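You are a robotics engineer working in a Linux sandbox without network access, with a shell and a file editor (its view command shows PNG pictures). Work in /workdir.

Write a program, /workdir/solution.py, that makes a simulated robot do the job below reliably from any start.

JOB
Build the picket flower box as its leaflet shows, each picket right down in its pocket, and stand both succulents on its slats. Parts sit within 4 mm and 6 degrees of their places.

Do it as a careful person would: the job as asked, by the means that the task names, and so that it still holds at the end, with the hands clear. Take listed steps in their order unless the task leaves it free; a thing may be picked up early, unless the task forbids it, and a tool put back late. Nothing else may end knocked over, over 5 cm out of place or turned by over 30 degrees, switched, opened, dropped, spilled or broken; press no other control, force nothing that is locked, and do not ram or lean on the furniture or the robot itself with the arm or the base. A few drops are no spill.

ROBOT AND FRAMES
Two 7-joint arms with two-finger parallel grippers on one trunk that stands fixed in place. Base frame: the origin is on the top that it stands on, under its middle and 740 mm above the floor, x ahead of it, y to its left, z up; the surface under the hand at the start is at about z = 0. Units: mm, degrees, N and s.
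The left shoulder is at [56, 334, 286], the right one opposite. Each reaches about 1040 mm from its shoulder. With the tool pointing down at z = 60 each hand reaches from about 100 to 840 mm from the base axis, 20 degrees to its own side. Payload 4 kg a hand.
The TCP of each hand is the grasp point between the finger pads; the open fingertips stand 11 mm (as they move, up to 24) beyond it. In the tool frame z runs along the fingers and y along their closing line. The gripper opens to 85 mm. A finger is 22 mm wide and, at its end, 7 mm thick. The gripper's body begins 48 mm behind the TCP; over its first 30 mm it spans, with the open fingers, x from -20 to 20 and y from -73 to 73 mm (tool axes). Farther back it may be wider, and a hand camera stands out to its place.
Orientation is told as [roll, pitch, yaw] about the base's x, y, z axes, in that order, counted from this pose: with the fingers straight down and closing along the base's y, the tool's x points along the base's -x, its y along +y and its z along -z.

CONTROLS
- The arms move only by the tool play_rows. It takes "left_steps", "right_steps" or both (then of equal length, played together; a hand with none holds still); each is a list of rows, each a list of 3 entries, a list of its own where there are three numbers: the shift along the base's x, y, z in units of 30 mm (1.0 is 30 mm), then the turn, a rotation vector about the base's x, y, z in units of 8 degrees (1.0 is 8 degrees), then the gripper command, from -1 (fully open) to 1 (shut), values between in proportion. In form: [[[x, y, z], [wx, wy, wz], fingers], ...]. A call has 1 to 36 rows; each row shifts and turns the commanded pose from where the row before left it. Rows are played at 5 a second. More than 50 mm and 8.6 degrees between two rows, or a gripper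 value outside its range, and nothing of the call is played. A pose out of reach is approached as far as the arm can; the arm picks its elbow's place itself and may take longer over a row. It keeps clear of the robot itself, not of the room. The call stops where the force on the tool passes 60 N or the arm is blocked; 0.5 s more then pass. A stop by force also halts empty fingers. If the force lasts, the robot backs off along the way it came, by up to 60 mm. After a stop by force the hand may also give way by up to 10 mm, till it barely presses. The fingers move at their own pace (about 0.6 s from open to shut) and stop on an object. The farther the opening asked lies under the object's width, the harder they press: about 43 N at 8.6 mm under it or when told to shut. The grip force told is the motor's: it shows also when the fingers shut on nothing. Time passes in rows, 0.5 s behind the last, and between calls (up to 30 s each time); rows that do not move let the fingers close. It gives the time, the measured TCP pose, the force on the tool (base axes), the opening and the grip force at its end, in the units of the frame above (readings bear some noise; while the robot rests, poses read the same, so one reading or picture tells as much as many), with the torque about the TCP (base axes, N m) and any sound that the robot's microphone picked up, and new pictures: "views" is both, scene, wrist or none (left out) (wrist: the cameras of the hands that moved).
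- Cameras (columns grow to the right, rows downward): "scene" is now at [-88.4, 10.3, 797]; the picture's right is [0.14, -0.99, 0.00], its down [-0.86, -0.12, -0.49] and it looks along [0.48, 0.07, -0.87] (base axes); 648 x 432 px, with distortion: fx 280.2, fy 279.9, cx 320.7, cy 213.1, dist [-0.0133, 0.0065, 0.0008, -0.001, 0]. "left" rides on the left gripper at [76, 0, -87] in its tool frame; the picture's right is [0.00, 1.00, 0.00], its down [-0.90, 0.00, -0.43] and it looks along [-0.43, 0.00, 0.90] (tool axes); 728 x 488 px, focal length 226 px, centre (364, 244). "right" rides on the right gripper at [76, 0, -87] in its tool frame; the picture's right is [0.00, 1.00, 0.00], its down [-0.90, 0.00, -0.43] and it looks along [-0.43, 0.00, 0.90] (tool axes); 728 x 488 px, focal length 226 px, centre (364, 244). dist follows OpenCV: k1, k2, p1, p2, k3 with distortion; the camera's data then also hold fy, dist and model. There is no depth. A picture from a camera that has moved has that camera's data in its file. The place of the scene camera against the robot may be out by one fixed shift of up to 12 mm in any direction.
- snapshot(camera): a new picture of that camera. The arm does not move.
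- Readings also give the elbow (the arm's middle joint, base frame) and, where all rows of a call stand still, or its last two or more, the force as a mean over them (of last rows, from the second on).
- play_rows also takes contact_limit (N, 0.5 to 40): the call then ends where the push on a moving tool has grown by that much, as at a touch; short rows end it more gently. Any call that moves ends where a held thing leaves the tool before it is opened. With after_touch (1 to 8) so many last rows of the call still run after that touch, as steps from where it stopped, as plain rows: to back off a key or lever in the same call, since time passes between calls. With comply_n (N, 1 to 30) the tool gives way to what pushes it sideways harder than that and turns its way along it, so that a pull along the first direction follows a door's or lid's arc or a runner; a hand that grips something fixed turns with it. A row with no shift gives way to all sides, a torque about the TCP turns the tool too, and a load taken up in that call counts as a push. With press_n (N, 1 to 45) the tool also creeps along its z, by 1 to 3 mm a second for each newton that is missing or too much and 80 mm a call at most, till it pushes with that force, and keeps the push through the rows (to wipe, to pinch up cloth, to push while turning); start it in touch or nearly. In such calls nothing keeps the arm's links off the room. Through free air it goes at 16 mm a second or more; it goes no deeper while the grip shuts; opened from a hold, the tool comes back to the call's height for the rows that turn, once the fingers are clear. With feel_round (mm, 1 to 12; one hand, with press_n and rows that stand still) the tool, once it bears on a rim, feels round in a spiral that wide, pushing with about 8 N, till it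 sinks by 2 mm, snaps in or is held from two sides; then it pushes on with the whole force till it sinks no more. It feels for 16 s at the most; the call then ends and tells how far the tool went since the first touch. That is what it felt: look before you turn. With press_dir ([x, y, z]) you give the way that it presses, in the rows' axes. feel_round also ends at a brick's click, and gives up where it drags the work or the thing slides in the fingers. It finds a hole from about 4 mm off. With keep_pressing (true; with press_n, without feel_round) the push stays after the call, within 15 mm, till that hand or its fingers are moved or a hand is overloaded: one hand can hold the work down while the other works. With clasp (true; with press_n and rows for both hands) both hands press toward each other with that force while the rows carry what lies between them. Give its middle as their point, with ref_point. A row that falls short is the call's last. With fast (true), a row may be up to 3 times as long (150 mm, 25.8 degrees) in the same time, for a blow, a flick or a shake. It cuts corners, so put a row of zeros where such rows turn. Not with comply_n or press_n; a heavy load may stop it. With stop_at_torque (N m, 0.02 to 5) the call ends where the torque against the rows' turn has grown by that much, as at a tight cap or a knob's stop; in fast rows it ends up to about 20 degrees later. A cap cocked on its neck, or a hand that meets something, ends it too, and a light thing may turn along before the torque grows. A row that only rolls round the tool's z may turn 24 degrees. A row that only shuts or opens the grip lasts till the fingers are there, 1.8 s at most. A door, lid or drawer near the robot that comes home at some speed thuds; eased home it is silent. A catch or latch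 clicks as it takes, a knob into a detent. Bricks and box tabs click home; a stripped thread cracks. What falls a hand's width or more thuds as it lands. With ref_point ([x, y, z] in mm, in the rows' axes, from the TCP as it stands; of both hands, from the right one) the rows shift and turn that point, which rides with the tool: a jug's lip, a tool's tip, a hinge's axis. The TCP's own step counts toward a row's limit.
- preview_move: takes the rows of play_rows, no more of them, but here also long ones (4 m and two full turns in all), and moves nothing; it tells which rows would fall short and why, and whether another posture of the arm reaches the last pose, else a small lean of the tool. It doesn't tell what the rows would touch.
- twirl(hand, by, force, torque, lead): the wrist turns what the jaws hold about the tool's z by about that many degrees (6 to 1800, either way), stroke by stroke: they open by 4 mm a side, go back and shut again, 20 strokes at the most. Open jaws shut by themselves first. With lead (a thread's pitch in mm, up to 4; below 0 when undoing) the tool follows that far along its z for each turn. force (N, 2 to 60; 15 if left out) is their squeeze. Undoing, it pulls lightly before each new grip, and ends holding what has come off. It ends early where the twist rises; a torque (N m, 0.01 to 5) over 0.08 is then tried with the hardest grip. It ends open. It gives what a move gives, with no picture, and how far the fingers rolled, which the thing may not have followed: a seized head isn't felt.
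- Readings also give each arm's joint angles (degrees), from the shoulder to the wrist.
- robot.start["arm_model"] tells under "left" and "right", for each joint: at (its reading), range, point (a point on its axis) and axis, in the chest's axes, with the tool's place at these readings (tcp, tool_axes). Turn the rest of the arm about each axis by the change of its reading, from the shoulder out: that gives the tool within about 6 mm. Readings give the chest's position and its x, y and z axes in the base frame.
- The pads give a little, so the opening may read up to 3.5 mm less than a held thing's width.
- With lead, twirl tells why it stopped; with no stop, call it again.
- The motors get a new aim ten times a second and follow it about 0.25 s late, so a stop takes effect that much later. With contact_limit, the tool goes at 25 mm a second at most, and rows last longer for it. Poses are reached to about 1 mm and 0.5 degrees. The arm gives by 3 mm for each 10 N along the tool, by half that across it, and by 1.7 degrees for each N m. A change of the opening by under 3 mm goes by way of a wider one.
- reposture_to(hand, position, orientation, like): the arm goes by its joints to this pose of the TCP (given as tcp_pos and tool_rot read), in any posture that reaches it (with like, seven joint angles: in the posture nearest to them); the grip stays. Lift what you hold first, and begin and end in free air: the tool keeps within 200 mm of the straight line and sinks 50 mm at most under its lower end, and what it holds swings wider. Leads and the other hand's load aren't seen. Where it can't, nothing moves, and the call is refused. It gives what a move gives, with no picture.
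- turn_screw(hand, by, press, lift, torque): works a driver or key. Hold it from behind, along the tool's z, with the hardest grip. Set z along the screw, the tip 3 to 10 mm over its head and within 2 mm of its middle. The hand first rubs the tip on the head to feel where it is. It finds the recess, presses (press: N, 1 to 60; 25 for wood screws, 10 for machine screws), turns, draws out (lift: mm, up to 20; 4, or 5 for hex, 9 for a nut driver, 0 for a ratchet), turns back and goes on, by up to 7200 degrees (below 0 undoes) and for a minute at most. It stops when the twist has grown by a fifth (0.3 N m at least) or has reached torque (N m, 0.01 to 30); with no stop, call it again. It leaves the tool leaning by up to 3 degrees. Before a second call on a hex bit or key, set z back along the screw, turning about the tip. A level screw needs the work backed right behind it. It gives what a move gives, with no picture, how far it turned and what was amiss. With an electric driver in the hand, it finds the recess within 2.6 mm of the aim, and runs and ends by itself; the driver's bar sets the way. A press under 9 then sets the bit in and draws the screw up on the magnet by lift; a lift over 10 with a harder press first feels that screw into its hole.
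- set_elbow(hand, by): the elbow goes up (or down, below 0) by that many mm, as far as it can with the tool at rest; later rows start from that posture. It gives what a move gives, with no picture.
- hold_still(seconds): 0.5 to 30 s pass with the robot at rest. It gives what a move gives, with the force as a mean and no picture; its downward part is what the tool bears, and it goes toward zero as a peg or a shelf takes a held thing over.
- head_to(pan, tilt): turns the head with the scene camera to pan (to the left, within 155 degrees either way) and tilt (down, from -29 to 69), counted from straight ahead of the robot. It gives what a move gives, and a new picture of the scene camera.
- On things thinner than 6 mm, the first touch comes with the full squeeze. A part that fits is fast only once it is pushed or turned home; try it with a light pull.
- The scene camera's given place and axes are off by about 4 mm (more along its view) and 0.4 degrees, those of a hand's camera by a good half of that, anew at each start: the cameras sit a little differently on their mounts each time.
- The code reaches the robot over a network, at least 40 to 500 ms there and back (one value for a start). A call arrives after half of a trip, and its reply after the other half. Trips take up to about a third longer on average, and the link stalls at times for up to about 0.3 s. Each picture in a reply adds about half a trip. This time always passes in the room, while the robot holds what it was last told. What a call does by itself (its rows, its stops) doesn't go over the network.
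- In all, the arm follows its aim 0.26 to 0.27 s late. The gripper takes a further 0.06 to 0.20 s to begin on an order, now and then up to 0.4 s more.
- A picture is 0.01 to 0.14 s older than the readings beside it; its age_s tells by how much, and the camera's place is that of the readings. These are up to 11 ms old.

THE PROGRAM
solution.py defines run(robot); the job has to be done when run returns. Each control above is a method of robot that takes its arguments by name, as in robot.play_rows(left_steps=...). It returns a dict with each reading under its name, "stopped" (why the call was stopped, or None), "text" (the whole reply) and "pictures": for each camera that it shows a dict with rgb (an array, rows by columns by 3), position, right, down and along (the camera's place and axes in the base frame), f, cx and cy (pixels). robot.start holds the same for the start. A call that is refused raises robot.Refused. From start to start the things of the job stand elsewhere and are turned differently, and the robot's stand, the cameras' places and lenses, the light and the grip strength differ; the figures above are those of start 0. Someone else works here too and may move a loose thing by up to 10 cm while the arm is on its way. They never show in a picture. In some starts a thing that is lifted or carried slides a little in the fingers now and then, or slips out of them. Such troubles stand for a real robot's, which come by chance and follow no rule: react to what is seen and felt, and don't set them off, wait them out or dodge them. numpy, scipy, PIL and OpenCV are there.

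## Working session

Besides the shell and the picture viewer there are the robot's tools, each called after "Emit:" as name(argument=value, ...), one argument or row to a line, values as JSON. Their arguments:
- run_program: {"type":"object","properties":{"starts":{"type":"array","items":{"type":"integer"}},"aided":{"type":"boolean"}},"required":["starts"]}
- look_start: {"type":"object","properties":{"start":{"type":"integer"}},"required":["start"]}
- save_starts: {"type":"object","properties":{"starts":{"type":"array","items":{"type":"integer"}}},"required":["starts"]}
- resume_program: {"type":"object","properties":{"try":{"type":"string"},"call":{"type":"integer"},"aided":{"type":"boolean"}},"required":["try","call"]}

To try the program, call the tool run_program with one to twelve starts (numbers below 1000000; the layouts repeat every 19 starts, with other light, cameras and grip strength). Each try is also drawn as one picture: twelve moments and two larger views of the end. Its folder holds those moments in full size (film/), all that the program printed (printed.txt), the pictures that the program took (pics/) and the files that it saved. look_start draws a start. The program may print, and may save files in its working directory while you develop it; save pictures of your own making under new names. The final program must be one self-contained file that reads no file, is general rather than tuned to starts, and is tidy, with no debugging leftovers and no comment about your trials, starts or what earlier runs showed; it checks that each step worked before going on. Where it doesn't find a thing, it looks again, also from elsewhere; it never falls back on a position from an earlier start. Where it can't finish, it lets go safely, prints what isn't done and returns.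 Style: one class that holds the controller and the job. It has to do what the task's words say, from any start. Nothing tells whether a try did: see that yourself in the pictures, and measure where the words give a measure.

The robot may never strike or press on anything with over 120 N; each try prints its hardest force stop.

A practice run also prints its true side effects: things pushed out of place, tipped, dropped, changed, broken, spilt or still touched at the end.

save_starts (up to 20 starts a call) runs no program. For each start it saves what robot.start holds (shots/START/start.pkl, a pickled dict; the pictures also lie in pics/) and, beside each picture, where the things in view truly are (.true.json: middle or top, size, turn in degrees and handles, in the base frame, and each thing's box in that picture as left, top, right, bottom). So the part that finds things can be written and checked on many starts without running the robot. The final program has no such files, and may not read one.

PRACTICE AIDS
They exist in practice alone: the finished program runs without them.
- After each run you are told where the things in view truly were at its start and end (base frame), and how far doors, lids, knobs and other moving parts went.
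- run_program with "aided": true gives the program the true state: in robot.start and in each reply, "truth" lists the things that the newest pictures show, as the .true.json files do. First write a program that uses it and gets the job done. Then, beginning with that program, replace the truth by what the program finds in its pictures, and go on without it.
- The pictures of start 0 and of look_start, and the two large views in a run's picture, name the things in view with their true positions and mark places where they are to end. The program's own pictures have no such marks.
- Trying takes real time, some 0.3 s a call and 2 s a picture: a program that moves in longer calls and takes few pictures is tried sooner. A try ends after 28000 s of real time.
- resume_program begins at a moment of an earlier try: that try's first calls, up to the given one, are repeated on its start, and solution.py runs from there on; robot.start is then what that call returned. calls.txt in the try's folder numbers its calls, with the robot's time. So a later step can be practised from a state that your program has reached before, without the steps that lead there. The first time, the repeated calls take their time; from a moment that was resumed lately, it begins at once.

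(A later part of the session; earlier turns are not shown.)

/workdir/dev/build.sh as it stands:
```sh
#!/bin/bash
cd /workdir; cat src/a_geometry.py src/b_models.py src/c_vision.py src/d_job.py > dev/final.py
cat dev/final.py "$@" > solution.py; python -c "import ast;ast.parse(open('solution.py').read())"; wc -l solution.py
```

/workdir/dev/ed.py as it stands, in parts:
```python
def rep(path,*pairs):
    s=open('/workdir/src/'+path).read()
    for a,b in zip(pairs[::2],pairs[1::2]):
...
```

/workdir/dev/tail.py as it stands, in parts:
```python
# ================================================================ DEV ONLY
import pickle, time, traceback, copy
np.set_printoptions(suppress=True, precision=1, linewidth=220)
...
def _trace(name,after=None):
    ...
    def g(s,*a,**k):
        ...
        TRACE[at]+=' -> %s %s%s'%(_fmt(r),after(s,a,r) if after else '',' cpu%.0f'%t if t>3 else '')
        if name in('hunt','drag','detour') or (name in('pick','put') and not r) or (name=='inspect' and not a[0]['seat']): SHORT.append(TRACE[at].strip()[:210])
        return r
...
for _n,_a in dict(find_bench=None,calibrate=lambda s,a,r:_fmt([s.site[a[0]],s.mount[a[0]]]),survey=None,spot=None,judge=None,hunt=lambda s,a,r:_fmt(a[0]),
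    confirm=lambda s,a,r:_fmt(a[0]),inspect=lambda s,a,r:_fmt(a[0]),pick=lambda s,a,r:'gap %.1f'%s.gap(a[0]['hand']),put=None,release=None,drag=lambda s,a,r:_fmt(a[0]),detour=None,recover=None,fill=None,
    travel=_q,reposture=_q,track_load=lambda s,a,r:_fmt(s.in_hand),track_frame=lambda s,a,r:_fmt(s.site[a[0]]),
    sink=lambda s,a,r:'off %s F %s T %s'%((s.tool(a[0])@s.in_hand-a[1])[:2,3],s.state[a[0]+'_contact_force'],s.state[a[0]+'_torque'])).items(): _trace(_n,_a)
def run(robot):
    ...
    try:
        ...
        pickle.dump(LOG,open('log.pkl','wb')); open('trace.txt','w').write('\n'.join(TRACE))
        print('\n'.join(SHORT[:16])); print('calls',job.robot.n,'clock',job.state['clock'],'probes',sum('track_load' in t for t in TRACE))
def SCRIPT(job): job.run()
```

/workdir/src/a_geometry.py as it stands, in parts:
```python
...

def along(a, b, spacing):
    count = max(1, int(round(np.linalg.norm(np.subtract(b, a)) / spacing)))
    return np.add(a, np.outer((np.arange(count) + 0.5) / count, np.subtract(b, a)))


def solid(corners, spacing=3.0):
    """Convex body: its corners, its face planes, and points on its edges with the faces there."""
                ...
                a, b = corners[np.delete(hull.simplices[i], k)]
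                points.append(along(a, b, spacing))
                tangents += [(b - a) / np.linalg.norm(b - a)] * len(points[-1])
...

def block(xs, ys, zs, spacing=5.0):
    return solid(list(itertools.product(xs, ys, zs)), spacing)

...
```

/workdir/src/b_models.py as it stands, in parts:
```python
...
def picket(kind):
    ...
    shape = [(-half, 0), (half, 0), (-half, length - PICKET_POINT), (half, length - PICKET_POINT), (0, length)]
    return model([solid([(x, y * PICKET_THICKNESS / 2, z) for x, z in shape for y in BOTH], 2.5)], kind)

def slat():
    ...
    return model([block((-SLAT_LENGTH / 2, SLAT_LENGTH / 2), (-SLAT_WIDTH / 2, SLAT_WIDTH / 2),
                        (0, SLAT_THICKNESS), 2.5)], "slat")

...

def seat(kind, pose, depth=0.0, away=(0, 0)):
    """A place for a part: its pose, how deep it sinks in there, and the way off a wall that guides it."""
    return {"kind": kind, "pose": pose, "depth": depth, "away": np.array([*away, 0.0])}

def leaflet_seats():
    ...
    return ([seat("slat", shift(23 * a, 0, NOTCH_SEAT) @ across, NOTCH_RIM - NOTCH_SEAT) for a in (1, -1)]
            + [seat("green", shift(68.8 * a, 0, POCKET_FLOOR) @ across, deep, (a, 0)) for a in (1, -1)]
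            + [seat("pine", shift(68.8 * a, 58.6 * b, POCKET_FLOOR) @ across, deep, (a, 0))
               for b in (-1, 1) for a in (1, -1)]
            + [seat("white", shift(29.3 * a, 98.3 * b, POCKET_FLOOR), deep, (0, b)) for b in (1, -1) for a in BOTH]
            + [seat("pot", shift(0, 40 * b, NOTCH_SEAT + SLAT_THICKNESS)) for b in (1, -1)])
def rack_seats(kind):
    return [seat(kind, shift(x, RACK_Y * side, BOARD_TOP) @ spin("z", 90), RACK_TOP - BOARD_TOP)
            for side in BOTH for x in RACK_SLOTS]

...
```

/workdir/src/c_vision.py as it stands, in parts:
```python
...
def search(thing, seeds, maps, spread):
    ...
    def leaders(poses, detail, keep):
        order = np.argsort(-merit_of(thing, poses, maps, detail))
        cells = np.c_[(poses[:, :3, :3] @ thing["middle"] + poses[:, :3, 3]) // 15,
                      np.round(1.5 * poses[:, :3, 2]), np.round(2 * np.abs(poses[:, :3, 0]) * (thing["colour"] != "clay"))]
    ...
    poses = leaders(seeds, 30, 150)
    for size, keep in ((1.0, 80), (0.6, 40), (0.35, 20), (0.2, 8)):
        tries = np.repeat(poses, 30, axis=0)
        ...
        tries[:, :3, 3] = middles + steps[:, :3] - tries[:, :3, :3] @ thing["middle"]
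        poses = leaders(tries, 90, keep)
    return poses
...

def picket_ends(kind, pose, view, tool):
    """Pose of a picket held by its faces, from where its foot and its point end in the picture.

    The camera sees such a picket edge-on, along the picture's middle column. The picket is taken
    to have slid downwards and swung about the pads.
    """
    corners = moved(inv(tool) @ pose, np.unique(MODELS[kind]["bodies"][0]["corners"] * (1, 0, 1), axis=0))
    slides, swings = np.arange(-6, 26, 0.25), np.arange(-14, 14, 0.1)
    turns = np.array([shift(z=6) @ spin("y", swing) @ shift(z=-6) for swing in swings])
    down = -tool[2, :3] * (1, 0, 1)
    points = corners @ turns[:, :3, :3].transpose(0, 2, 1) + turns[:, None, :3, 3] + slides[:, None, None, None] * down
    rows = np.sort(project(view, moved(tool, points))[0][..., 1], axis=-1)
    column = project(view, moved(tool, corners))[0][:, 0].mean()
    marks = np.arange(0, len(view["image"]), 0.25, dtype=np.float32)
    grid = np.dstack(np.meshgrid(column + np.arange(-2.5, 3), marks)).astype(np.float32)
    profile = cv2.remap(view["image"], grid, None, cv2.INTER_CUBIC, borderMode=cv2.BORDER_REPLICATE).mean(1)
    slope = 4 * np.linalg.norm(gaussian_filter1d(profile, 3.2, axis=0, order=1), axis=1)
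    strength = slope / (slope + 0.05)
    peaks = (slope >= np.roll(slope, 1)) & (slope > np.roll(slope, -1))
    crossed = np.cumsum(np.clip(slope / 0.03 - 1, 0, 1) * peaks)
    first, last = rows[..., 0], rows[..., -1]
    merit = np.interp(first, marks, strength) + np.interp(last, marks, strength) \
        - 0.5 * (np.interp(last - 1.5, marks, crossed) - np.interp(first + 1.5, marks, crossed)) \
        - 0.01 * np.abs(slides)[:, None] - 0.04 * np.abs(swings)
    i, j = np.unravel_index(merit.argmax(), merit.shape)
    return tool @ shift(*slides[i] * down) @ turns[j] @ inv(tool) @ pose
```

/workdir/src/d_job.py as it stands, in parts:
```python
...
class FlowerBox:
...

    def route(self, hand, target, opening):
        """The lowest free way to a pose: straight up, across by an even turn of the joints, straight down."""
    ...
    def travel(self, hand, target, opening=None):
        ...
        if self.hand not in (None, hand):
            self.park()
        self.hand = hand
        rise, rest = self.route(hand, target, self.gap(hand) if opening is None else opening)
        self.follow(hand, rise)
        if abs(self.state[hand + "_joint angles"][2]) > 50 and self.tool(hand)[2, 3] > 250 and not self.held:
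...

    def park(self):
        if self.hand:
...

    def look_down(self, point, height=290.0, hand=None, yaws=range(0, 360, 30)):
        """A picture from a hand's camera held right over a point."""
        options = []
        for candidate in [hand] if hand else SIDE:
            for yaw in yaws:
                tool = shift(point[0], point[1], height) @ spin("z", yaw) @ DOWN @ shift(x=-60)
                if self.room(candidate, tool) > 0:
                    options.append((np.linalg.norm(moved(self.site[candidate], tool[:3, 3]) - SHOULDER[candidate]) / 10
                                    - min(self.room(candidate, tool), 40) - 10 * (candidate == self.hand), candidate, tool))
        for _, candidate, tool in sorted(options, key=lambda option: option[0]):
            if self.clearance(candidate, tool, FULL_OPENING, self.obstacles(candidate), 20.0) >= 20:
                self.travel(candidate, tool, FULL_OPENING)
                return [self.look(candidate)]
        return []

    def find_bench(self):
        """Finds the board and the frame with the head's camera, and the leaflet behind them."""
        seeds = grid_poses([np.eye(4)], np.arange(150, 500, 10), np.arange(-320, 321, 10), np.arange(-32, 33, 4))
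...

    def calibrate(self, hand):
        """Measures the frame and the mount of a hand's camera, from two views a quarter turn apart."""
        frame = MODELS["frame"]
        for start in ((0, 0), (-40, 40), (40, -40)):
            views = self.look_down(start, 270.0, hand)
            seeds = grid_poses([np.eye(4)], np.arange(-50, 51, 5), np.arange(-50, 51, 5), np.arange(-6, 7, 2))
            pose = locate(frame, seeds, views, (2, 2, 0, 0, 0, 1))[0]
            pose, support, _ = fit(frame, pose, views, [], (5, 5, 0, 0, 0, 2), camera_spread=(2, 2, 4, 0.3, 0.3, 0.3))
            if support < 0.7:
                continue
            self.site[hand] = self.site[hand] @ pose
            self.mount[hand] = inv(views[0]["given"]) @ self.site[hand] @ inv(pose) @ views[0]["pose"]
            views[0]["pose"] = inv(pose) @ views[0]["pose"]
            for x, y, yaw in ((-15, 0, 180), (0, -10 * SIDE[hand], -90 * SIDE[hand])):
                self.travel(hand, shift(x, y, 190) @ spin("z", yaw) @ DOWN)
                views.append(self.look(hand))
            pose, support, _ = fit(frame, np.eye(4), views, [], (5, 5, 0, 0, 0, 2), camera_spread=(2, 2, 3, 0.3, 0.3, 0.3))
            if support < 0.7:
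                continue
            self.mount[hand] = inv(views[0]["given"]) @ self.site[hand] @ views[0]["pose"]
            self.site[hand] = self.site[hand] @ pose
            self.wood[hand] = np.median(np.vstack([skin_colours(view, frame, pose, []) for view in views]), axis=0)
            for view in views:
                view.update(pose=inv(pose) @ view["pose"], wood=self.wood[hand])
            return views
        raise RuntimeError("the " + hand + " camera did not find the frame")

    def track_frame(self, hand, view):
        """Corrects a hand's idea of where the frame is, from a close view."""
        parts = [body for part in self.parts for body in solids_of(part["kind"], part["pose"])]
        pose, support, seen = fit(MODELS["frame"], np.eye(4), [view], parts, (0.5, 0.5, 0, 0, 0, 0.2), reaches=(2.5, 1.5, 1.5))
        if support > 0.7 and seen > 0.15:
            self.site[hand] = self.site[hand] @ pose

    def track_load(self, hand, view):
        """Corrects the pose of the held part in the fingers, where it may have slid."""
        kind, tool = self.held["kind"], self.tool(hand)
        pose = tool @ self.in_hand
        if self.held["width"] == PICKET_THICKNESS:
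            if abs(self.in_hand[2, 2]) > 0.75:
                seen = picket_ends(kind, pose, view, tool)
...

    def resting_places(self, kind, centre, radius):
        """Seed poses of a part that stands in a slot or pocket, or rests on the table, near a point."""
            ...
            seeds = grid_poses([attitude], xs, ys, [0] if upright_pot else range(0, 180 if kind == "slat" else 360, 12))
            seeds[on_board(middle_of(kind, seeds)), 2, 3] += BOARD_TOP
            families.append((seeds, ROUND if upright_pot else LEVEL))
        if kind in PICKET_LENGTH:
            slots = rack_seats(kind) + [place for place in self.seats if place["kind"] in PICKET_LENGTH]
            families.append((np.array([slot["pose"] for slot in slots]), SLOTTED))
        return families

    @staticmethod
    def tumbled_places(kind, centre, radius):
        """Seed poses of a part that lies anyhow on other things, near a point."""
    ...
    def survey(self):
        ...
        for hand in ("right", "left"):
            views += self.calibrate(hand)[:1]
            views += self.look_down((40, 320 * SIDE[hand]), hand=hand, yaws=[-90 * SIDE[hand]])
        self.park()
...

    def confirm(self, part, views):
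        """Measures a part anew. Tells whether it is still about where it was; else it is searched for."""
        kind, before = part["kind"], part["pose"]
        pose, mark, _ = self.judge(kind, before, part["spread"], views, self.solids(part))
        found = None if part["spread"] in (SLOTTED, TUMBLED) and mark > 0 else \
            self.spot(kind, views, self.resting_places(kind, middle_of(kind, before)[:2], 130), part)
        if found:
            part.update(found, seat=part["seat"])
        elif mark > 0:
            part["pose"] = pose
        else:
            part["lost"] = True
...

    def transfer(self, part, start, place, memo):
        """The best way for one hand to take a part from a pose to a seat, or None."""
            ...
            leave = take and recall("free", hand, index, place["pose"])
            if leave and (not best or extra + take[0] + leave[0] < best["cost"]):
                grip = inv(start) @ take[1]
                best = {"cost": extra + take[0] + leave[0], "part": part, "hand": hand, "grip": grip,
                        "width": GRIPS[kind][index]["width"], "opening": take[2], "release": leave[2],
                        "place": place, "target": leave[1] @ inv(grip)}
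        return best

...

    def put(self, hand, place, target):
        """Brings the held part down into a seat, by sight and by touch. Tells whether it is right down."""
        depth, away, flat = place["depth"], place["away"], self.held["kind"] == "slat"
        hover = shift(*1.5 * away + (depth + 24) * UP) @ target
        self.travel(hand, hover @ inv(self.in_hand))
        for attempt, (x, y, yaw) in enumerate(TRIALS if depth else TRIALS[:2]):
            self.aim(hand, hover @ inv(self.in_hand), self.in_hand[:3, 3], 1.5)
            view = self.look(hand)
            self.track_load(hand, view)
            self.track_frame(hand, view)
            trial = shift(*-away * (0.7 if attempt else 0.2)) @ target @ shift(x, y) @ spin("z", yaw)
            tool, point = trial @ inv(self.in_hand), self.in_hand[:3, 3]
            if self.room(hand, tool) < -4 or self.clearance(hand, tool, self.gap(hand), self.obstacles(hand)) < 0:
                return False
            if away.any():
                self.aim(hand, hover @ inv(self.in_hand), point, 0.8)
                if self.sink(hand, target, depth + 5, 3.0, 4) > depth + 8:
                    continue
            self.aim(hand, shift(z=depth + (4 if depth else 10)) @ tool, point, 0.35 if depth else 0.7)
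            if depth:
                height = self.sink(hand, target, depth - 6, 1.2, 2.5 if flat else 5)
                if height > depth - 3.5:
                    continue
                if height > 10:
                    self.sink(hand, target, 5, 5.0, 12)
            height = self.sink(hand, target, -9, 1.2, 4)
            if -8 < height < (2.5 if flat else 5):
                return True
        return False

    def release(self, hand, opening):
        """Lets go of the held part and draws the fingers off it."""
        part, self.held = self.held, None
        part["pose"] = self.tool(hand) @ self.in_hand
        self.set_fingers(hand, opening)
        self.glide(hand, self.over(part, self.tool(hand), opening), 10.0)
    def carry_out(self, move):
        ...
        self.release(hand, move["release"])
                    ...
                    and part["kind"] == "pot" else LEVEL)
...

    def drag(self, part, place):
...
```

```bash
cd /workdir; python - <<'EOF'
exec(open('/workdir/dev/ed.py').read())
def cut(path,a,b,new):
    s=open('/workdir/src/'+path).read();i=s.index(a);k=s.index(b,i) if b else len(s)
    open('/workdir/src/'+path,'w').write(s[:i]+new+s[k:])
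open('/workdir/dev/ed.py','a').write('''def cut(path,a,b,new):
    s=open('/workdir/src/'+path).read();i=s.index(a);k=s.index(b,i) if b else len(s)
    open('/workdir/src/'+path,'w').write(s[:i]+new+s[k:])
''')
rep('a_geometry.py','''def along(a, b, spacing):
    count = max(1, int(round(np.linalg.norm(np.subtract(b, a)) / spacing)))''','''def along(a, b, spacing, most=200):
    count = int(np.clip(round(np.linalg.norm(np.subtract(b, a)) / spacing), 1, most))''',
'def solid(corners, spacing=3.0):','def solid(corners, spacing=3.0, most=200):',
'points.append(along(a, b, spacing))','points.append(along(a, b, spacing, most))',
'''def block(xs, ys, zs, spacing=5.0):
    return solid(list(itertools.product(xs, ys, zs)), spacing)''','''def block(xs, ys, zs, spacing=5.0, most=200):
    return solid(list(itertools.product(xs, ys, zs)), spacing, most)''')
rep('b_models.py','for y in BOTH], 2.5)], kind)','for y in BOTH], 1.6, 26)], kind)','(0, SLAT_THICKNESS), 2.5)], "slat")','(0, SLAT_THICKNESS), 1.4, 32)], "slat")',
'''def seat(kind, pose, depth=0.0, away=(0, 0)):
    """A place for a part: its pose, how deep it sinks in there, and the way off a wall that guides it."""
    return {"kind": kind, "pose": pose, "depth": depth, "away": np.array([*away, 0.0])}''',
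'''def seat(kind, pose, depth=0.0, aside=(0, 0)):
    """A place for a part: its pose, how deep it sinks in there, and the step from there to bare board."""
    return {"kind": kind, "pose": pose, "depth": depth, "aside": np.array([*aside, 0.0])}''',
'deep, (a, 0)) for a in (1, -1)]','deep, (32 * a, 0)) for a in (1, -1)]','''deep, (a, 0))
''','''deep, (32 * a, 0))
''','deep, (0, b))','deep, (0, 40 * b))','''RACK_TOP - BOARD_TOP)
''','''RACK_TOP - BOARD_TOP, (0, 80 * side))
''')
rep('c_vision.py','''(poses[:, :3, :3] @ thing["middle"] + poses[:, :3, 3]) // 15,''','''(poses[:, :3, :3] @ thing["middle"] + poses[:, :3, 3]) // (3 * spread[0]),''',
'''    for size, keep in ((1.0, 80), (0.6, 40), (0.35, 20), (0.2, 8)):''','''    for size, detail, keep in ((1.0, 60, 80), (0.6, 90, 40), (0.4, 150, 20), (0.25, 250, 12), (0.15, 250, 8)):''',
'''poses = leaders(tries, 90, keep)''','''poses = leaders(tries, detail, keep)''')
cut('c_vision.py','def picket_ends',None,'''def picket_ends(kind, pose, view, tool):
    """Pose of a picket held by its faces, from the rows in which its foot, shoulder and point show.

    The camera sees such a picket edge-on, along the picture's middle column; the foot should have
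    a plain ground. Only sharp steps count, as the fingers cast soft shadows on the point.
    """
    length, half = PICKET_LENGTH[kind], PICKET_WIDTH / 2 * np.sign((inv(tool) @ pose)[0, 0])
    marks = moved(inv(tool) @ pose, [(half, 0, 0), (half, 0, length - PICKET_POINT), (0, 0, length)])
    shifts = np.array([(x, 0, z) for x in np.arange(-7, 7.1, 1) for z in np.arange(-8, 24, 0.4)])
    swings = np.arange(-12, 12.01, 0.12)
    turns = np.array([shift(z=6) @ spin("y", swing) @ shift(z=-6) for swing in swings])
    points = marks @ turns[:, :3, :3].transpose(0, 2, 1) + turns[:, None, :3, 3] + shifts[:, None, None]
    foot, shoulder, point = np.moveaxis(project(view, moved(tool, points))[0][..., 1], -1, 0)
    column = project(view, moved(tool, marks))[0][:, 0].mean()
    rows = np.arange(0, len(view["image"]), 0.25, dtype=np.float32)
    grid = np.dstack(np.meshgrid(column + np.arange(-2.5, 3), rows)).astype(np.float32)
    profile = cv2.remap(view["image"], grid, None, cv2.INTER_CUBIC, borderMode=cv2.BORDER_REPLICATE).mean(1)
    fine, coarse = (4 * gaussian_filter1d(profile, blur, axis=0, order=1) for blur in (3.2, 14))
    step = np.clip(np.linalg.norm(fine, axis=1) - 1.2 * np.linalg.norm(coarse, axis=1), 0, None)
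    strength = step / (step + 0.015)
    crossed = np.cumsum(np.clip(step / 0.012 - 1, 0, 1) * (step >= np.roll(step, 1)) * (step > np.roll(step, -1)))
    merit = np.interp(foot, rows, strength) + np.interp(point, rows, strength) + 0.5 * np.interp(shoulder, rows, strength) \\
        - 0.5 * np.clip(np.interp(shoulder - 3, rows, crossed) - np.interp(foot + 2, rows, crossed), 0, None) \\
        - 0.5 * np.clip(np.interp(point - 2, rows, crossed) - np.interp(shoulder + 3, rows, crossed), 0, None) \\
        - (np.abs(shifts) @ (0.06, 0, 0.025))[:, None] - 0.06 * np.abs(swings)
    i, j = np.unravel_index(merit.argmax(), merit.shape)
    return tool @ shift(*shifts[i]) @ turns[j] @ inv(tool) @ pose
''')
cut('d_job.py','    def route(','    def park(','''    def route(self, hand, start, target, opening, obstacles, load=None):
        """The lowest free way between two poses: straight up, across by an even turn of the joints, straight down.

        load is the kind of a held part with its pose in the hand. Gives the way up and the rest, or None.
        """
        site, shape = self.site[hand], gripper_stack(round(opening))["points"]
        if load:
            shape = np.vstack([shape, moved(load[1], MODELS[load[0]]["stack"]["points"])])

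        def is_free(tool):
            return self.clearance(hand, tool, opening, obstacles, 15.0) > 14 and not (
                load and gap_between(MODELS[load[0]]["stack"], tool @ load[1], obstacles[0], 19.0) < 18)

        high = [start, target]
        for height in range(100, 341, 20):
            raised = [shift(z=max(0.0, height - moved(pose, shape)[:, 2].min())) @ pose for pose in (start, target)]
            high = [new if self.room(hand, new) > -4 else old for new, old in zip(raised, high)]
            first, last = (posture(hand, site @ pose)[0] for pose in high)
            across = paced(lambda share: inv(site) @ tool_at(hand, first + share * (last - first)), 30.0)
            if all(is_free(tool) for tool in high + across):
                return paced(straight(start, high[0]), 25.0), across + paced(straight(high[1], target), 25.0)
        return None

    def travel(self, hand, target, opening=None):
        """Takes a hand to a pose, after the other one has made way."""
        if self.hand not in (None, hand):
            self.park()
        self.hand = hand
        way = self.route(hand, self.tool(hand), target, max(opening or 0, self.gap(hand)), self.obstacles(hand),
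                         self.held and (self.held["kind"], self.in_hand))
        if not way:
            raise RuntimeError("no free way for the " + hand + " hand")
        self.follow(hand, way[0])
        if abs(self.state[hand + "_joint angles"][2]) > 50 and self.tool(hand)[2, 3] > 250 and not self.held:
            self.reposture(hand, self.tool(hand))
        if opening is not None:
            self.opening[hand] = opening
        self.follow(hand, way[1])

''')
cut('d_job.py','    def look_down(','    def find_bench(','''    def look_down(self, point, height=290.0, hand=None, yaws=range(0, 360, 30)):
        """A picture from a hand's camera held right over a point, in a list that is empty if none gets there."""
        options = []
        for candidate, yaw in itertools.product([hand] if hand else SIDE, yaws):
            tool = shift(point[0], point[1], height) @ spin("z", yaw) @ DOWN @ shift(x=-60)
            room = self.room(candidate, tool)
            if room > 0:
                span = np.linalg.norm(moved(self.site[candidate], tool[:3, 3]) - SHOULDER[candidate])
                options.append((span / 10 - min(room, 25) - 15 * (candidate == self.hand), candidate, tool))
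        for _, candidate, tool in sorted(options, key=lambda option: option[0]):
            if self.route(candidate, self.parking(candidate), tool, FULL_OPENING, self.obstacles(candidate)) \\
                    and self.clearance(candidate, tool, FULL_OPENING, self.obstacles(candidate), 20.0) >= 20:
                self.travel(candidate, tool, FULL_OPENING)
                return [self.look(candidate)]
        return []

''')
cut('d_job.py','    def calibrate(','    def resting_places(','''    def calibrate(self, hand):
        """Measures the frame and the mount of a hand's camera, from views a quarter turn apart."""
        frame, views = MODELS["frame"], []
        seeds = grid_poses([np.eye(4)], np.arange(-36, 37, 3), np.arange(-36, 37, 3), np.arange(-4, 5, 2))
        for height, yaw in ((230, 0), (190, 90), (190, 180), (210, 135), (190, 45)):
            self.travel(hand, shift(z=height) @ spin("z", yaw * SIDE[hand]) @ DOWN @ shift(x=-15), FULL_OPENING)
            views.append(self.look(hand))
            if len(views) < 3:
                continue
            fits = []
            for pose in locate(frame, seeds, views, (1.5, 1.5, 0, 0, 0, 1)):
                copies = [dict(view) for view in views]
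                fits.append((*fit(frame, pose, copies, [], (5, 5, 0, 0, 0, 2), reaches=(5, 4, 3, 2, 1.5, 1.5),
                                  camera_spread=(2, 2, 4, 0.3, 0.3, 0.3)), copies))
            pose, support, _, fitted = max(fits, key=lambda result: result[1])
            if support > 0.97 - 0.04 * len(views):
                self.mount[hand] = inv(fitted[0]["given"]) @ self.site[hand] @ fitted[0]["pose"]
                self.site[hand] = self.site[hand] @ pose
                self.wood[hand] = np.median(np.vstack([skin_colours(view, frame, pose, []) for view in fitted]), axis=0)
                return [{**view, "pose": inv(pose) @ view["pose"], "wood": self.wood[hand]} for view in fitted]
        raise RuntimeError("the " + hand + " camera did not find the frame")

    def track_frame(self, view):
        """Corrects where the frame is taken to be; it has a little play on the board."""
        parts = [body for part in self.parts for body in solids_of(part["kind"], part["pose"])]
        pose, support, seen = fit(MODELS["frame"], np.eye(4), [view], parts, (0.5, 0.5, 0, 0, 0, 0.2), reaches=(2.5, 1.5, 1.5))
        if support > 0.7 and seen > 0.15:
            pose = straight(np.eye(4), pose)(0.6)
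            self.site = {camera: site @ pose for camera, site in self.site.items()}
            view["pose"] = inv(pose) @ view["pose"]

    def track_load(self, hand, view):
        """Corrects the pose of the held part in the fingers, where it may have slid."""
        kind, tool = self.held["kind"], self.tool(hand)
        pose = tool @ self.in_hand
        if self.held["width"] == PICKET_THICKNESS:
            if self.in_hand[2, 2] < -0.75:
                seen = picket_ends(kind, pose, view, tool)
                pose = seen if np.linalg.norm((seen - pose)[:3, 3]) > 3 else straight(pose, seen)(0.5)
            pose = fit(MODELS[kind], pose, [view], [], (0, 0.3, 0, 0, 0, 0), tool, (2, 1.5))[0]
        else:
            fits = [fit(MODELS[kind], shift(z=-slide) @ tool @ shift(x) @ self.in_hand, [view], [],
                        (1.5, 0.3, 1.5, 0, 2, 0.2), tool) for slide in (0, 4, 8, 12) for x in (0, -5, 5)]
            best, support, _ = max(fits, key=lambda f: f[1] - 0.01 * np.linalg.norm((f[0] - pose)[:3, 3]))
            pose = best if support > 0.5 else pose
        self.in_hand, self.held["pose"] = inv(tool) @ pose, pose

    def judge(self, kind, pose, spread, maps, others):
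        """Fits a part to the views of the maps. Gives its pose and a mark that is 0 unless the fit convinces."""
        thing, views = MODELS[kind], [view for view, _, _ in maps]
        pose, support, seen = fit(thing, pose, views, others, spread, reaches=(4, 3, 2, 1.5))
        tints = np.concatenate([likeness(view, skin_colours(view, thing, pose, others), thing["colour"]) for view in views])
        if support < 0.55 or seen < 0.2 or (len(tints) > 10 and tints.mean() < 0.5):
            return pose, 0.0
        merit = merit_of(thing, pose[None], maps, 400)[0]
        return pose, (merit + support) * (merit > 0)

    def spot(self, kind, views, families, but=None):
        """The likeliest new part of a kind in the views, or None; families holds seed poses with their spread."""
        thing, others, hits = MODELS[kind], self.solids(but), []
        whole, maps = stacked(others), evidence(thing, views, others)
        for seeds, spread in families:
            if len(seeds) > 1:
                seeds = seeds[tinted(middle_of(kind, seeds), maps, 41 if kind == "pot" else 5)]
                seeds = seeds[distances(middle_of(kind, seeds), whole) > 3]
                if len(seeds) and spread != SLOTTED:
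                    seeds = search(thing, seeds, maps, np.multiply(spread, 1.2))
            for seed in seeds:
                pose, mark = self.judge(kind, seed, spread, maps, others)
                if mark > 0 and not overlaps(kind, pose, whole):
                    hits.append((mark - 0.15 * (spread == TUMBLED) + 0.05 * (spread == SLOTTED),
                                 {"kind": kind, "pose": pose, "seed": seed, "spread": spread, "lost": False, "seat": None}))
        return max(hits, key=lambda hit: hit[0])[1] if hits else None

''')
rep('d_job.py','''            seeds[on_board(middle_of(kind, seeds)), 2, 3] += BOARD_TOP
            families.append((seeds, ROUND if upright_pot else LEVEL))
        if kind in PICKET_LENGTH:
            slots = rack_seats(kind) + [place for place in self.seats if place["kind"] in PICKET_LENGTH]
            families.append((np.array([slot["pose"] for slot in slots]), SLOTTED))
''','''            middles = middle_of(kind, seeds)
            seeds[on_board(middles), 2, 3] += BOARD_TOP
            if kind == "pot":
                seeds[(np.abs(middles[:, :2]) < (55, 90)).all(1), 2, 3] += NOTCH_SEAT + SLAT_THICKNESS - BOARD_TOP
            families.append((seeds, ROUND if upright_pot else LEVEL))
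        if kind != "pot":
            slots = [place for place in self.seats if place["depth"] and (place["kind"] == "slat") == (kind == "slat")]
            families.append((np.array([slot["pose"] for slot in slots + rack_seats(kind) * (kind != "slat")]), SLOTTED))
''',
'''            views += self.calibrate(hand)[:1]
''','''            views += self.calibrate(hand)[1:2]
''')
cut('d_job.py','    def confirm(','    @staticmethod\n    def is_at','''    def confirm(self, part, views):
        """Measures a part anew. Tells whether it is still about where it was; else it counts as lost."""
        kind, before, spread = part["kind"], part["pose"], part["spread"]
        families = [((part["seed"] if spread == SLOTTED else before)[None], spread)]
        if spread in (LEVEL, ROUND):
            families += self.resting_places(kind, middle_of(kind, before)[:2], 130)
        part.update(self.spot(kind, views, families, part) or {"lost": True})
        part["lost"] = part["lost"] or not self.is_at(part, before, 6.0, 8.0)
        return not part["lost"]

''')
rep('d_job.py','''            if leave and (not best or extra + take[0] + leave[0] < best["cost"]):
                grip = inv(start) @ take[1]
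                best = {"cost": extra + take[0] + leave[0], "part": part, "hand": hand, "grip": grip,
                        "width": GRIPS[kind][index]["width"], "opening": take[2], "release": leave[2],
                        "place": place, "target": leave[1] @ inv(grip)}
''','''            if not leave or (best and extra + take[0] + leave[0] >= best["cost"]):
                continue
            grip, width = inv(start) @ take[1], GRIPS[kind][index]["width"]
            target = leave[1] @ inv(grip)
            show = self.show_pose(part, place, target) @ grip
            if self.room(hand, show) > -2 and self.route(hand, self.parking(hand), take[1], FULL_OPENING, memo[hand]) \\
                    and self.route(hand, take[1], show, width, memo[hand], (kind, inv(grip))):
                best = {"cost": extra + take[0] + leave[0], "part": part, "hand": hand, "grip": grip, "width": width,
                        "opening": take[2], "release": leave[2], "place": place, "target": target}
''',
'''    def transfer(self, part, start, place, memo):''','''    def show_pose(self, part, place, target):
        """Where a carried part is measured before it goes down: over bare board, and above what stands near."""
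        height = place["depth"] + 24
        if place["aside"].any():
            near = [body["high"][2] for body in self.solids(part) if body["high"][2] < 250
                    and (np.abs((body["low"] + body["high"])[:2] / 2 - target[:2, 3]) < 75).all()]
            height = max([height, *(top + 22 - target[2, 3] for top in near)])
        return shift(*place["aside"] + height * UP) @ target

    def transfer(self, part, start, place, memo):''')
cut('d_job.py','    def put(','    def release(','''    def put(self, hand, place, target):
        """Brings the held part down into a seat, by sight and by touch. Tells whether it is right down."""
        depth, flat = place["depth"], self.held["kind"] == "slat"
        away = np.sign(place["aside"]) * (depth == POCKET_RIM - POCKET_FLOOR)  # off the pocket's high inner wall
        show = self.show_pose(self.held, place, target)
        for attempt, (x, y, yaw) in enumerate(TRIALS if depth else TRIALS[:2]):
            self.travel(hand, show @ inv(self.in_hand))
            view = self.look(hand)
            self.track_load(hand, view)
            if attempt or not away.any():
                self.track_frame(view)
            trial = shift(*-away * (0.7 if attempt else 0.2)) @ target @ shift(x, y) @ spin("z", yaw)
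            tool, point = trial @ inv(self.in_hand), self.in_hand[:3, 3]
            if self.room(hand, tool) < -4 or self.clearance(hand, tool, self.gap(hand), self.obstacles(hand)) < 0:
                return False
            if place["aside"].any():
                self.aim(hand, shift(*1.5 * away + (show - target)[2, 3] * UP) @ tool, point, 1.0)
                if self.sink(hand, target, depth + 13, 5.0, 5) > depth + 16:
                    continue
                self.aim(hand, shift(*1.7 * away + (depth + 13) * UP) @ tool, point, 0.7)
                if self.sink(hand, target, depth + 5, 3.0, 4) > depth + 8:
                    continue
            self.aim(hand, shift(z=depth + (4 if depth else 10)) @ tool, point, 0.35 if depth else 0.7)
            if depth:
                height = self.sink(hand, target, depth - 6, 1.2, 2.5 if flat else 5)
                if height > depth - 4:
                    continue
                if height > 10:
                    self.sink(hand, target, 5, 5.0, 12)
            height = self.sink(hand, target, -9, 1.2, 4)
            if -8 < height < (2.5 if flat else 5):
                return True
        return False

''')
cut('d_job.py','        part.update(pose=move["target"]','    def drag(','''        part.update(pose=move["target"], seed=move["target"], spread=SLOTTED if place["depth"] else
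                    ROUND if part["kind"] == "pot" and lean(move["target"]) < 1 else LEVEL)
        if any(place is final for final in self.seats):
            part["seat"] = place
            self.inspect([part], hand)
        else:
            self.confirm(part, [self.look(hand)])

    def inspect(self, parts, hand):
        """Looks into the box. A part stays counted as placed only if a view shows it in its seat."""
        for point, yaws in (((0, 0), (180, 0)), ((0, 50), (90, 60, 120)), ((0, -50), (270, 240, 300))):
            views = self.look_down(point, 270.0, hand, yaws) if parts else []
            if views:
                self.track_frame(views[0])
                parts = [part for part in parts if not self.is_seated(part, views)]
        for part in parts:
            part.update(seat=None, lost=True)

    def is_seated(self, part, views):
        kind, pose, others = part["kind"], part["seat"]["pose"], self.solids(part)
        spread = ROUND if kind == "pot" else (1.5, 1.5, 1.5, 1.5, 1.5, 1)
        seen, mark = self.judge(kind, pose, spread, evidence(MODELS[kind], views, others), others)
        return mark > 0 and self.is_at({**part, "pose": seen}, pose, 3.2, 2.0 if kind == "slat" else 4.0)

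''')
rep('d_job.py','''            self.park()
        except (RuntimeError, self.robot.Refused) as trouble:
            print("Stopped early:", trouble)
''','''            self.inspect(self.parts, self.hand)
            for place in self.seats:
                self.fill(place)
        except (RuntimeError, self.robot.Refused) as trouble:
            print("Stopped early:", trouble)
        with contextlib.suppress(RuntimeError, self.robot.Refused):
            self.park()
''')
s=open('dev/tail.py').read()
s=s.replace("inspect=lambda s,a,r:_fmt(a[0])","inspect=None,is_seated=None").replace("track_frame=lambda s,a,r:_fmt(s.site[a[0]])","track_frame=lambda s,a,r:_fmt(s.site['left'])")
s=s.replace("(name in('pick','put') and not r) or (name=='inspect' and not a[0]['seat']): SHORT.append(TRACE[at].strip()[:210])","(name in('pick','put','is_seated') and not r): SHORT.append(_re.sub(r'\\s+',' ',TRACE[at])[:130])").replace("import pickle,","import re as _re, pickle,").replace("SHORT[:16]","SHORT[:8]")
open('dev/tail.py','w').write(s)
EOF
grep -n '"away"\|\["seed"\]' src/*.py; dev/build.sh dev/tail.py
python - <<'EOF'
exec(open('/workdir/dev/off.py').read())
L=loadlog('/workdir/runs/007_start3/log.pkl')
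j=jobof(L[9]); V=[viewat(L[i],j) for i in (1,4,5,8,9)]; j.seats=leaflet_seats()
for kind in sorted((place["kind"] for place in j.seats), key=KINDS.index):
    t=time.time()
    families = [(np.array([slot["pose"] for slot in rack_seats(kind)]), SLOTTED)] if kind in PICKET_LENGTH else j.resting_places(kind, (0, 0), 700)
    f=j.spot(kind, V, families); j.parts+=[f]
    print(kind,six(f['pose']),round(time.time()-t,1))
for place in j.seats:
    t=time.time()
    loose=[p for p in j.parts if p['kind']==place['kind'] and not p['seat']]
    mv=[j.transfer(p,p['pose'],place,{}) for p in loose]
    m=min(filter(None,mv),key=lambda m:m['cost']);m['part'].update(pose=m['target'],seat=place)
    print(place['kind'],place['pose'][:2,3],[x and round(x['cost']) for x in mv],m['hand'],m['opening'],m['release'],round(time.time()-t,1))
EOF
```

```text
src/d_job.py:365:        families = [((part["seed"] if spread == SLOTTED else before)[None], spread)]
1573 solution.py
green [ 161.8 -205.1   12.    -0.2   -0.1   90.7] 0.8
green [160.9 204.2  12.   -0.2   0.2  90.2] 0.3
pine [  44.2 -205.    12.     0.8    0.1   90.3] 0.6
pine [ 103.4 -204.4   12.     0.3   -0.4   90.2] 0.5
pine [-12.9 204.2  12.   -0.6   0.5  89.9] 0.4
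pine [102.3 205.6  12.    0.4   0.1  89.9] 0.3
white [ -71.6 -204.1   12.     1.    -0.3   90.1] 0.6
white [ -13.1 -204.9   12.     0.4   -0.    90.2] 0.5
white [-70.9 205.3  12.    0.   -0.1  90.2] 0.4
white [ 44.9 205.3  12.   -0.2   0.1  90.1] 0.3
slat [ 15.1 345.3  12.    0.    0.    0.2] 6.7
slat [ 15.2 284.8  12.    0.    0.   -0.1] 6.8
pot [ -57.2 -340.8   12.     0.     0.     0. ] 16.8
pot [ 115.7 -308.1   12.     0.     0.     0. ] 16.3
slat [23.  0.] [118, 100] right 46.0 37.0 1.9
slat [-23.   0.] [123] left 46.0 37.0 1.0
green [68.8  0. ] [39, 38] left 30.0 30.0 0.3
green [-68.8   0. ] [36] right 30.0 30.0 0.2
pine [ 68.8 -58.6] [48, 40, 45, 39] left 30.0 30.0 0.6
pine [-68.8 -58.6] [46, 38, 44] right 30.0 30.0 0.4
pine [68.8 58.6] [46, 48] left 30.0 30.0 0.3
pine [-68.8  58.6] [46] right 30.0 30.0 0.1
white [-29.3  98.3] [52, 52, 47, 49] right 30.0 30.0 0.5
white [29.3 98.3] [45, 45, 45] left 30.0 30.0 0.5
white [-29.3 -98.3] [48, 50] left 30.0 30.0 0.3
white [ 29.3 -98.3] [44] right 30.0 30.0 0.2
pot [ 0. 40.] [75, 50] right 74.2 74.2 1.1
pot [  0. -40.] [81] left 74.2 74.2 0.8
```

Emit:
run_program(
  starts=[0,1,2,3],
  aided=true,
)

```text
start 0: the program ran to its end; ended at 1563 s after 753 calls; force stops 0; side effects: none; picture: runs/008_start0/film.png
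truly, at the start (base frame, mm): pot slat middle [280.0, 445.0, 19.0], turned 0.0 degrees; potted succulent middle [205.0, -272.0, 48.0], turned 17.0 degrees; pot slat middle [280.0, 385.0, 19.0], turned 0.0 degrees; potted succulent middle [343.0, -273.0, 48.0], turned 2.0 degrees; tall green picket middle [426.0, 305.0, 97.0], turned -90.0 degrees; tall green picket middle [426.0, -105.0, 97.0], turned -90.0 degrees; bare pine picket middle [368.0, 305.0, 83.0], turned -90.0 degrees; bare pine picket middle [368.0, -105.0, 83.0], turned -90.0 degrees; bare pine picket middle [252.0, 305.0, 83.0], turned -90.0 degrees; bare pine picket middle [310.0, -105.0, 83.0], turned -90.0 degrees; short white picket middle [194.0, 305.0, 70.0], turned -90.0 degrees; short white picket middle [310.0, 305.0, 70.0], turned -90.0 degrees; short white picket middle [194.0, -105.0, 70.0], turned -90.0 degrees; short white picket middle [252.0, -105.0, 70.0], turned -90.0 degrees; flower box frame middle [265.0, 100.0, 43.0], turned -90.0 degrees; flower box leaflet middle [580.0, 100.0, 133.0], turned -90.0 degrees
truly, at the end (base frame, mm): pot slat middle [289.0, 101.0, 73.0], turned -90.0 degrees; potted succulent middle [264.0, 60.0, 116.0], turned 1.0 degrees; pot slat middle [243.0, 100.0, 73.0], turned -90.0 degrees; potted succulent middle [265.0, 140.0, 116.0], turned 2.0 degrees; tall green picket middle [334.0, 100.0, 107.0], turned -90.0 degrees; tall green picket middle [198.0, 101.0, 107.0], turned 90.0 degrees; bare pine picket middle [334.0, 160.0, 93.0], turned -90.0 degrees; bare pine picket middle [198.0, 42.0, 93.0], turned -90.0 degrees; bare pine picket middle [197.0, 159.0, 93.0], turned 90.0 degrees; bare pine picket middle [334.0, 42.0, 93.0], turned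 -89.0 degrees; short white picket middle [236.0, 199.0, 80.0], turned -180.0 degrees; short white picket middle [295.0, 198.0, 80.0], turned -180.0 degrees; short white picket middle [236.0, 3.0, 80.0], turned 0.0 degrees; short white picket middle [295.0, 3.0, 80.0], turned 0.0 degrees
 338 put(right, seat(pine [-68.8 58.6 22. ]), [-68.8 58.6 22. 0. -0. 90. ]) -> False cpu3
 565 hunt(<pine [ 44.4 -205.2 16.6 0.1 -0.4 89.8] S LOST>) -> None <pine [ 45. -204. 12. 0.3 -0.4 89.3] S> cpu10
calls 753 clock 1563.0 probes 43

start 1: the program ran to its end; ended at 1217 s after 507 calls; force stops 0; side effects: none; picture: runs/008_start1/film.png
truly, at the start (base frame, mm): pot slat middle [280.0, 245.0, 19.0], turned 0.0 degrees; potted succulent middle [179.0, -412.0, 48.0], turned -71.0 degrees; pot slat middle [280.0, 185.0, 19.0], turned 0.0 degrees; potted succulent middle [392.0, -430.0, 48.0], turned 34.0 degrees; tall green picket middle [426.0, 105.0, 97.0], turned -90.0 degrees; tall green picket middle [426.0, -305.0, 97.0], turned -90.0 degrees; bare pine picket middle [368.0, 105.0, 83.0], turned -90.0 degrees; bare pine picket middle [368.0, -305.0, 83.0], turned -90.0 degrees; bare pine picket middle [252.0, 105.0, 83.0], turned -90.0 degrees; bare pine picket middle [310.0, -305.0, 83.0], turned -90.0 degrees; short white picket middle [194.0, 105.0, 70.0], turned -90.0 degrees; short white picket middle [310.0, 105.0, 70.0], turned -90.0 degrees; short white picket middle [194.0, -305.0, 70.0], turned -90.0 degrees; short white picket middle [252.0, -305.0, 70.0], turned -90.0 degrees; flower box leaflet middle [594.0, -97.0, 133.0], turned -90.0 degrees; flower box frame middle [265.0, -100.0, 43.0], turned -90.0 degrees
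truly, at the end (base frame, mm): pot slat middle [242.0, -99.0, 73.0], turned -89.0 degrees; potted succulent middle [263.0, -140.0, 116.0], turned 3.0 degrees; pot slat middle [289.0, -100.0, 73.0], turned 90.0 degrees; potted succulent middle [264.0, -60.0, 116.0], turned -173.0 degrees; tall green picket middle [196.0, -100.0, 107.0], turned 90.0 degrees; tall green picket middle [333.0, -100.0, 107.0], turned -90.0 degrees; bare pine picket middle [333.0, -40.0, 93.0], turned 90.0 degrees; bare pine picket middle [333.0, -159.0, 93.0], turned 90.0 degrees; bare pine picket middle [196.0, -159.0, 93.0], turned 91.0 degrees; bare pine picket middle [196.0, -41.0, 93.0], turned 90.0 degrees; short white picket middle [294.0, -2.0, 80.0], turned -180.0 degrees; short white picket middle [236.0, -1.0, 80.0], turned -179.0 degrees; short white picket middle [295.0, -197.0, 80.0], turned 0.0 degrees; short white picket middle [236.0, -198.0, 80.0], turned 0.0 degrees
75 pick RAISED the part slipped out of the fingers
 77 hunt(<slat [ 15.2 343.9 26.8 0. 0. -0.1] L LOST>) -> None <slat [ 16.6 343.7 12. 0. 0. -0.3] L> cpu5
 84 pick(move(left <slat [ 16.6 343.7 12. 0. 0. -0.3] L> cost 119 grip [ 2.2 -0. 28.3 -179. 0. 18.8] open 46/37 to [-23. 0. 66. 0.
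 87 hunt(<slat [ 71. 303.7 12. 0. 0. -0.8] L LOST>) -> None <slat [ 71.5 304.4 12. 0. 0. -0.1] L> cpu5
101 STOP stopped in row 8 (left hand): the held thing left the tool; the commanded pose is now the 
101 travel RAISED the part slipped out of the fingers
 103 hunt(<slat [ 69.7 304. 145.8 -0. -0. -0.2] L LOST>) -> None <slat [ 72.1 290.9 12. 0. 0. -2. ] L> cpu5
463 travel RAISED no free way for the left hand
calls 507 clock 1217.1 probes 18

start 2: the program ran to its end; ended at 1870 s after 677 calls; force stops 0; side effects: none; picture: runs/008_start2/film.png
truly, at the start (base frame, mm): pot slat middle [330.0, 245.0, 19.0], turned 0.0 degrees; potted succulent middle [258.0, -467.0, 48.0], turned 148.0 degrees; pot slat middle [314.0, 166.0, 19.0], turned -178.0 degrees; potted succulent middle [451.0, -401.0, 48.0], turned 167.0 degrees; tall green picket middle [476.0, 105.0, 97.0], turned -90.0 degrees; tall green picket middle [476.0, -305.0, 97.0], turned -90.0 degrees; bare pine picket middle [418.0, 105.0, 83.0], turned -90.0 degrees; bare pine picket middle [418.0, -305.0, 83.0], turned -90.0 degrees; bare pine picket middle [302.0, 105.0, 83.0], turned -90.0 degrees; bare pine picket middle [360.0, -305.0, 83.0], turned -90.0 degrees; short white picket middle [244.0, 105.0, 70.0], turned -90.0 degrees; short white picket middle [360.0, 105.0, 70.0], turned -90.0 degrees; short white picket middle [244.0, -305.0, 70.0], turned -90.0 degrees; short white picket middle [302.0, -305.0, 70.0], turned -90.0 degrees; flower box leaflet middle [641.0, -135.0, 133.0], turned -92.0 degrees; flower box frame middle [315.0, -100.0, 43.0], turned -90.0 degrees
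truly, at the end (base frame, mm): pot slat middle [339.0, -98.0, 73.0], turned 90.0 degrees; potted succulent middle [258.0, -467.0, 48.0], turned 148.0 degrees; pot slat middle [293.0, -106.0, 55.0], turned 90.0 degrees; potted succulent middle [288.0, -58.0, 90.0], turned 161.0 degrees; tall green picket middle [246.0, -99.0, 107.0], turned 90.0 degrees; tall green picket middle [384.0, -100.0, 107.0], turned -90.0 degrees; bare pine picket middle [246.0, -41.0, 93.0], turned -90.0 degrees; bare pine picket middle [384.0, -158.0, 93.0], turned 90.0 degrees; bare pine picket middle [383.0, -40.0, 93.0], turned -90.0 degrees; bare pine picket middle [246.0, -157.0, 93.0], turned 90.0 degrees; short white picket middle [345.0, -2.0, 80.0], turned -1.0 degrees; short white picket middle [285.0, -2.0, 80.0], turned 0.0 degrees; short white picket middle [286.0, -198.0, 80.0], turned 0.0 degrees; short white picket middle [344.0, -198.0, 80.0], turned 179.0 degrees
Stopped early: a succulent could not be put in its place
Not done: the succulent at x 0, y 40 of the frame
Not done: the succulent at x 0, y -40 of the frame
 58 detour(<slat [ -1.3 264.9 12. 0. 0. 2.3] L>, seat(slat [-23. 0. 66.])) -> None 
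 58 drag(<slat [ -1.3 264.9 12. 0. 0. 2.3] L>, seat(slat [-23. 0. 66.])) -> None <slat [ -0.2 273.5 12. 0. 0. 2.6] L LOST>
 66 hunt(<slat [ -0.2 273.5 12. 0. 0. 2.6] L LOST>) -> None <slat [ -0.4 272.6 12. 0. 0. 2.5] L> cpu5
 72 detour(<slat [ -0.4 272.6 12. 0. 0. 2.5] L>, seat(slat [-23. 0. 66.])) -> None 
 72 drag(<slat [ -0.4 272.6 12. 0. 0. 2.5] L>, seat(slat [-23. 0. 66.])) -> None <slat [ 3.8 281.2 12. 0. 0. 2.5] L LOST>
 80 hunt(<slat [ 3.8 281.2 12. 0. 0. 2.5] L LOST>) -> None <slat [ 2.8 281.1 28.8 -4.2 177.9 -9.3] T> cpu5
 87 detour(<slat [ 2.8 281.1 28.8 -4.2 177.9 -9.3] T>, seat(slat [-23. 0. 66.])) -> None 
 87 drag(<slat [ 2.8 281.1 28.8 -4.2 177.9 -9.3] T>, seat(slat [-23. 0. 66.])) -> None <slat [ 7.5 283.7 28.5 -4.1 176.4 -7.1] T>
calls 677 clock 1869.4 probes 22

start 3: the program ran to its end; ended at 959 s after 419 calls; force stops 0; side effects: none; picture: runs/008_start3/film.png
truly, at the start (base frame, mm): pot slat middle [280.0, 345.0, 19.0], turned 0.0 degrees; potted succulent middle [207.0, -341.0, 48.0], turned -111.0 degrees; pot slat middle [280.0, 285.0, 19.0], turned 0.0 degrees; potted succulent middle [381.0, -308.0, 48.0], turned -95.0 degrees; tall green picket middle [426.0, 205.0, 97.0], turned -90.0 degrees; tall green picket middle [426.0, -205.0, 97.0], turned -90.0 degrees; bare pine picket middle [368.0, 205.0, 83.0], turned -90.0 degrees; bare pine picket middle [368.0, -205.0, 83.0], turned -90.0 degrees; bare pine picket middle [252.0, 205.0, 83.0], turned -90.0 degrees; bare pine picket middle [310.0, -205.0, 83.0], turned -90.0 degrees; short white picket middle [194.0, 205.0, 70.0], turned -90.0 degrees; short white picket middle [310.0, 205.0, 70.0], turned -90.0 degrees; short white picket middle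 [194.0, -205.0, 70.0], turned -90.0 degrees; short white picket middle [252.0, -205.0, 70.0], turned -90.0 degrees; flower box leaflet middle [591.0, -28.0, 133.0], turned -87.0 degrees; picket board middle [310.0, 0.0, 19.0], turned -90.0 degrees
truly, at the end (base frame, mm): pot slat middle [242.0, -1.0, 73.0], turned -90.0 degrees; potted succulent middle [265.0, -39.0, 116.0], turned -126.0 degrees; pot slat middle [288.0, 0.0, 73.0], turned 90.0 degrees; potted succulent middle [264.0, 40.0, 116.0], turned -95.0 degrees; tall green picket middle [333.0, 1.0, 107.0], turned -90.0 degrees; tall green picket middle [196.0, 0.0, 107.0], turned -90.0 degrees; bare pine picket middle [333.0, 59.0, 93.0], turned -90.0 degrees; bare pine picket middle [333.0, -59.0, 93.0], turned 90.0 degrees; bare pine picket middle [196.0, 58.0, 93.0], turned -90.0 degrees; bare pine picket middle [196.0, -58.0, 93.0], turned 90.0 degrees; short white picket middle [236.0, 98.0, 80.0], turned -180.0 degrees; short white picket middle [293.0, 99.0, 80.0], turned -180.0 degrees; short white picket middle [236.0, -97.0, 80.0], turned 0.0 degrees; short white picket middle [294.0, -97.0, 80.0], turned 0.0 degrees

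calls 419 clock 958.9 probes 16
```

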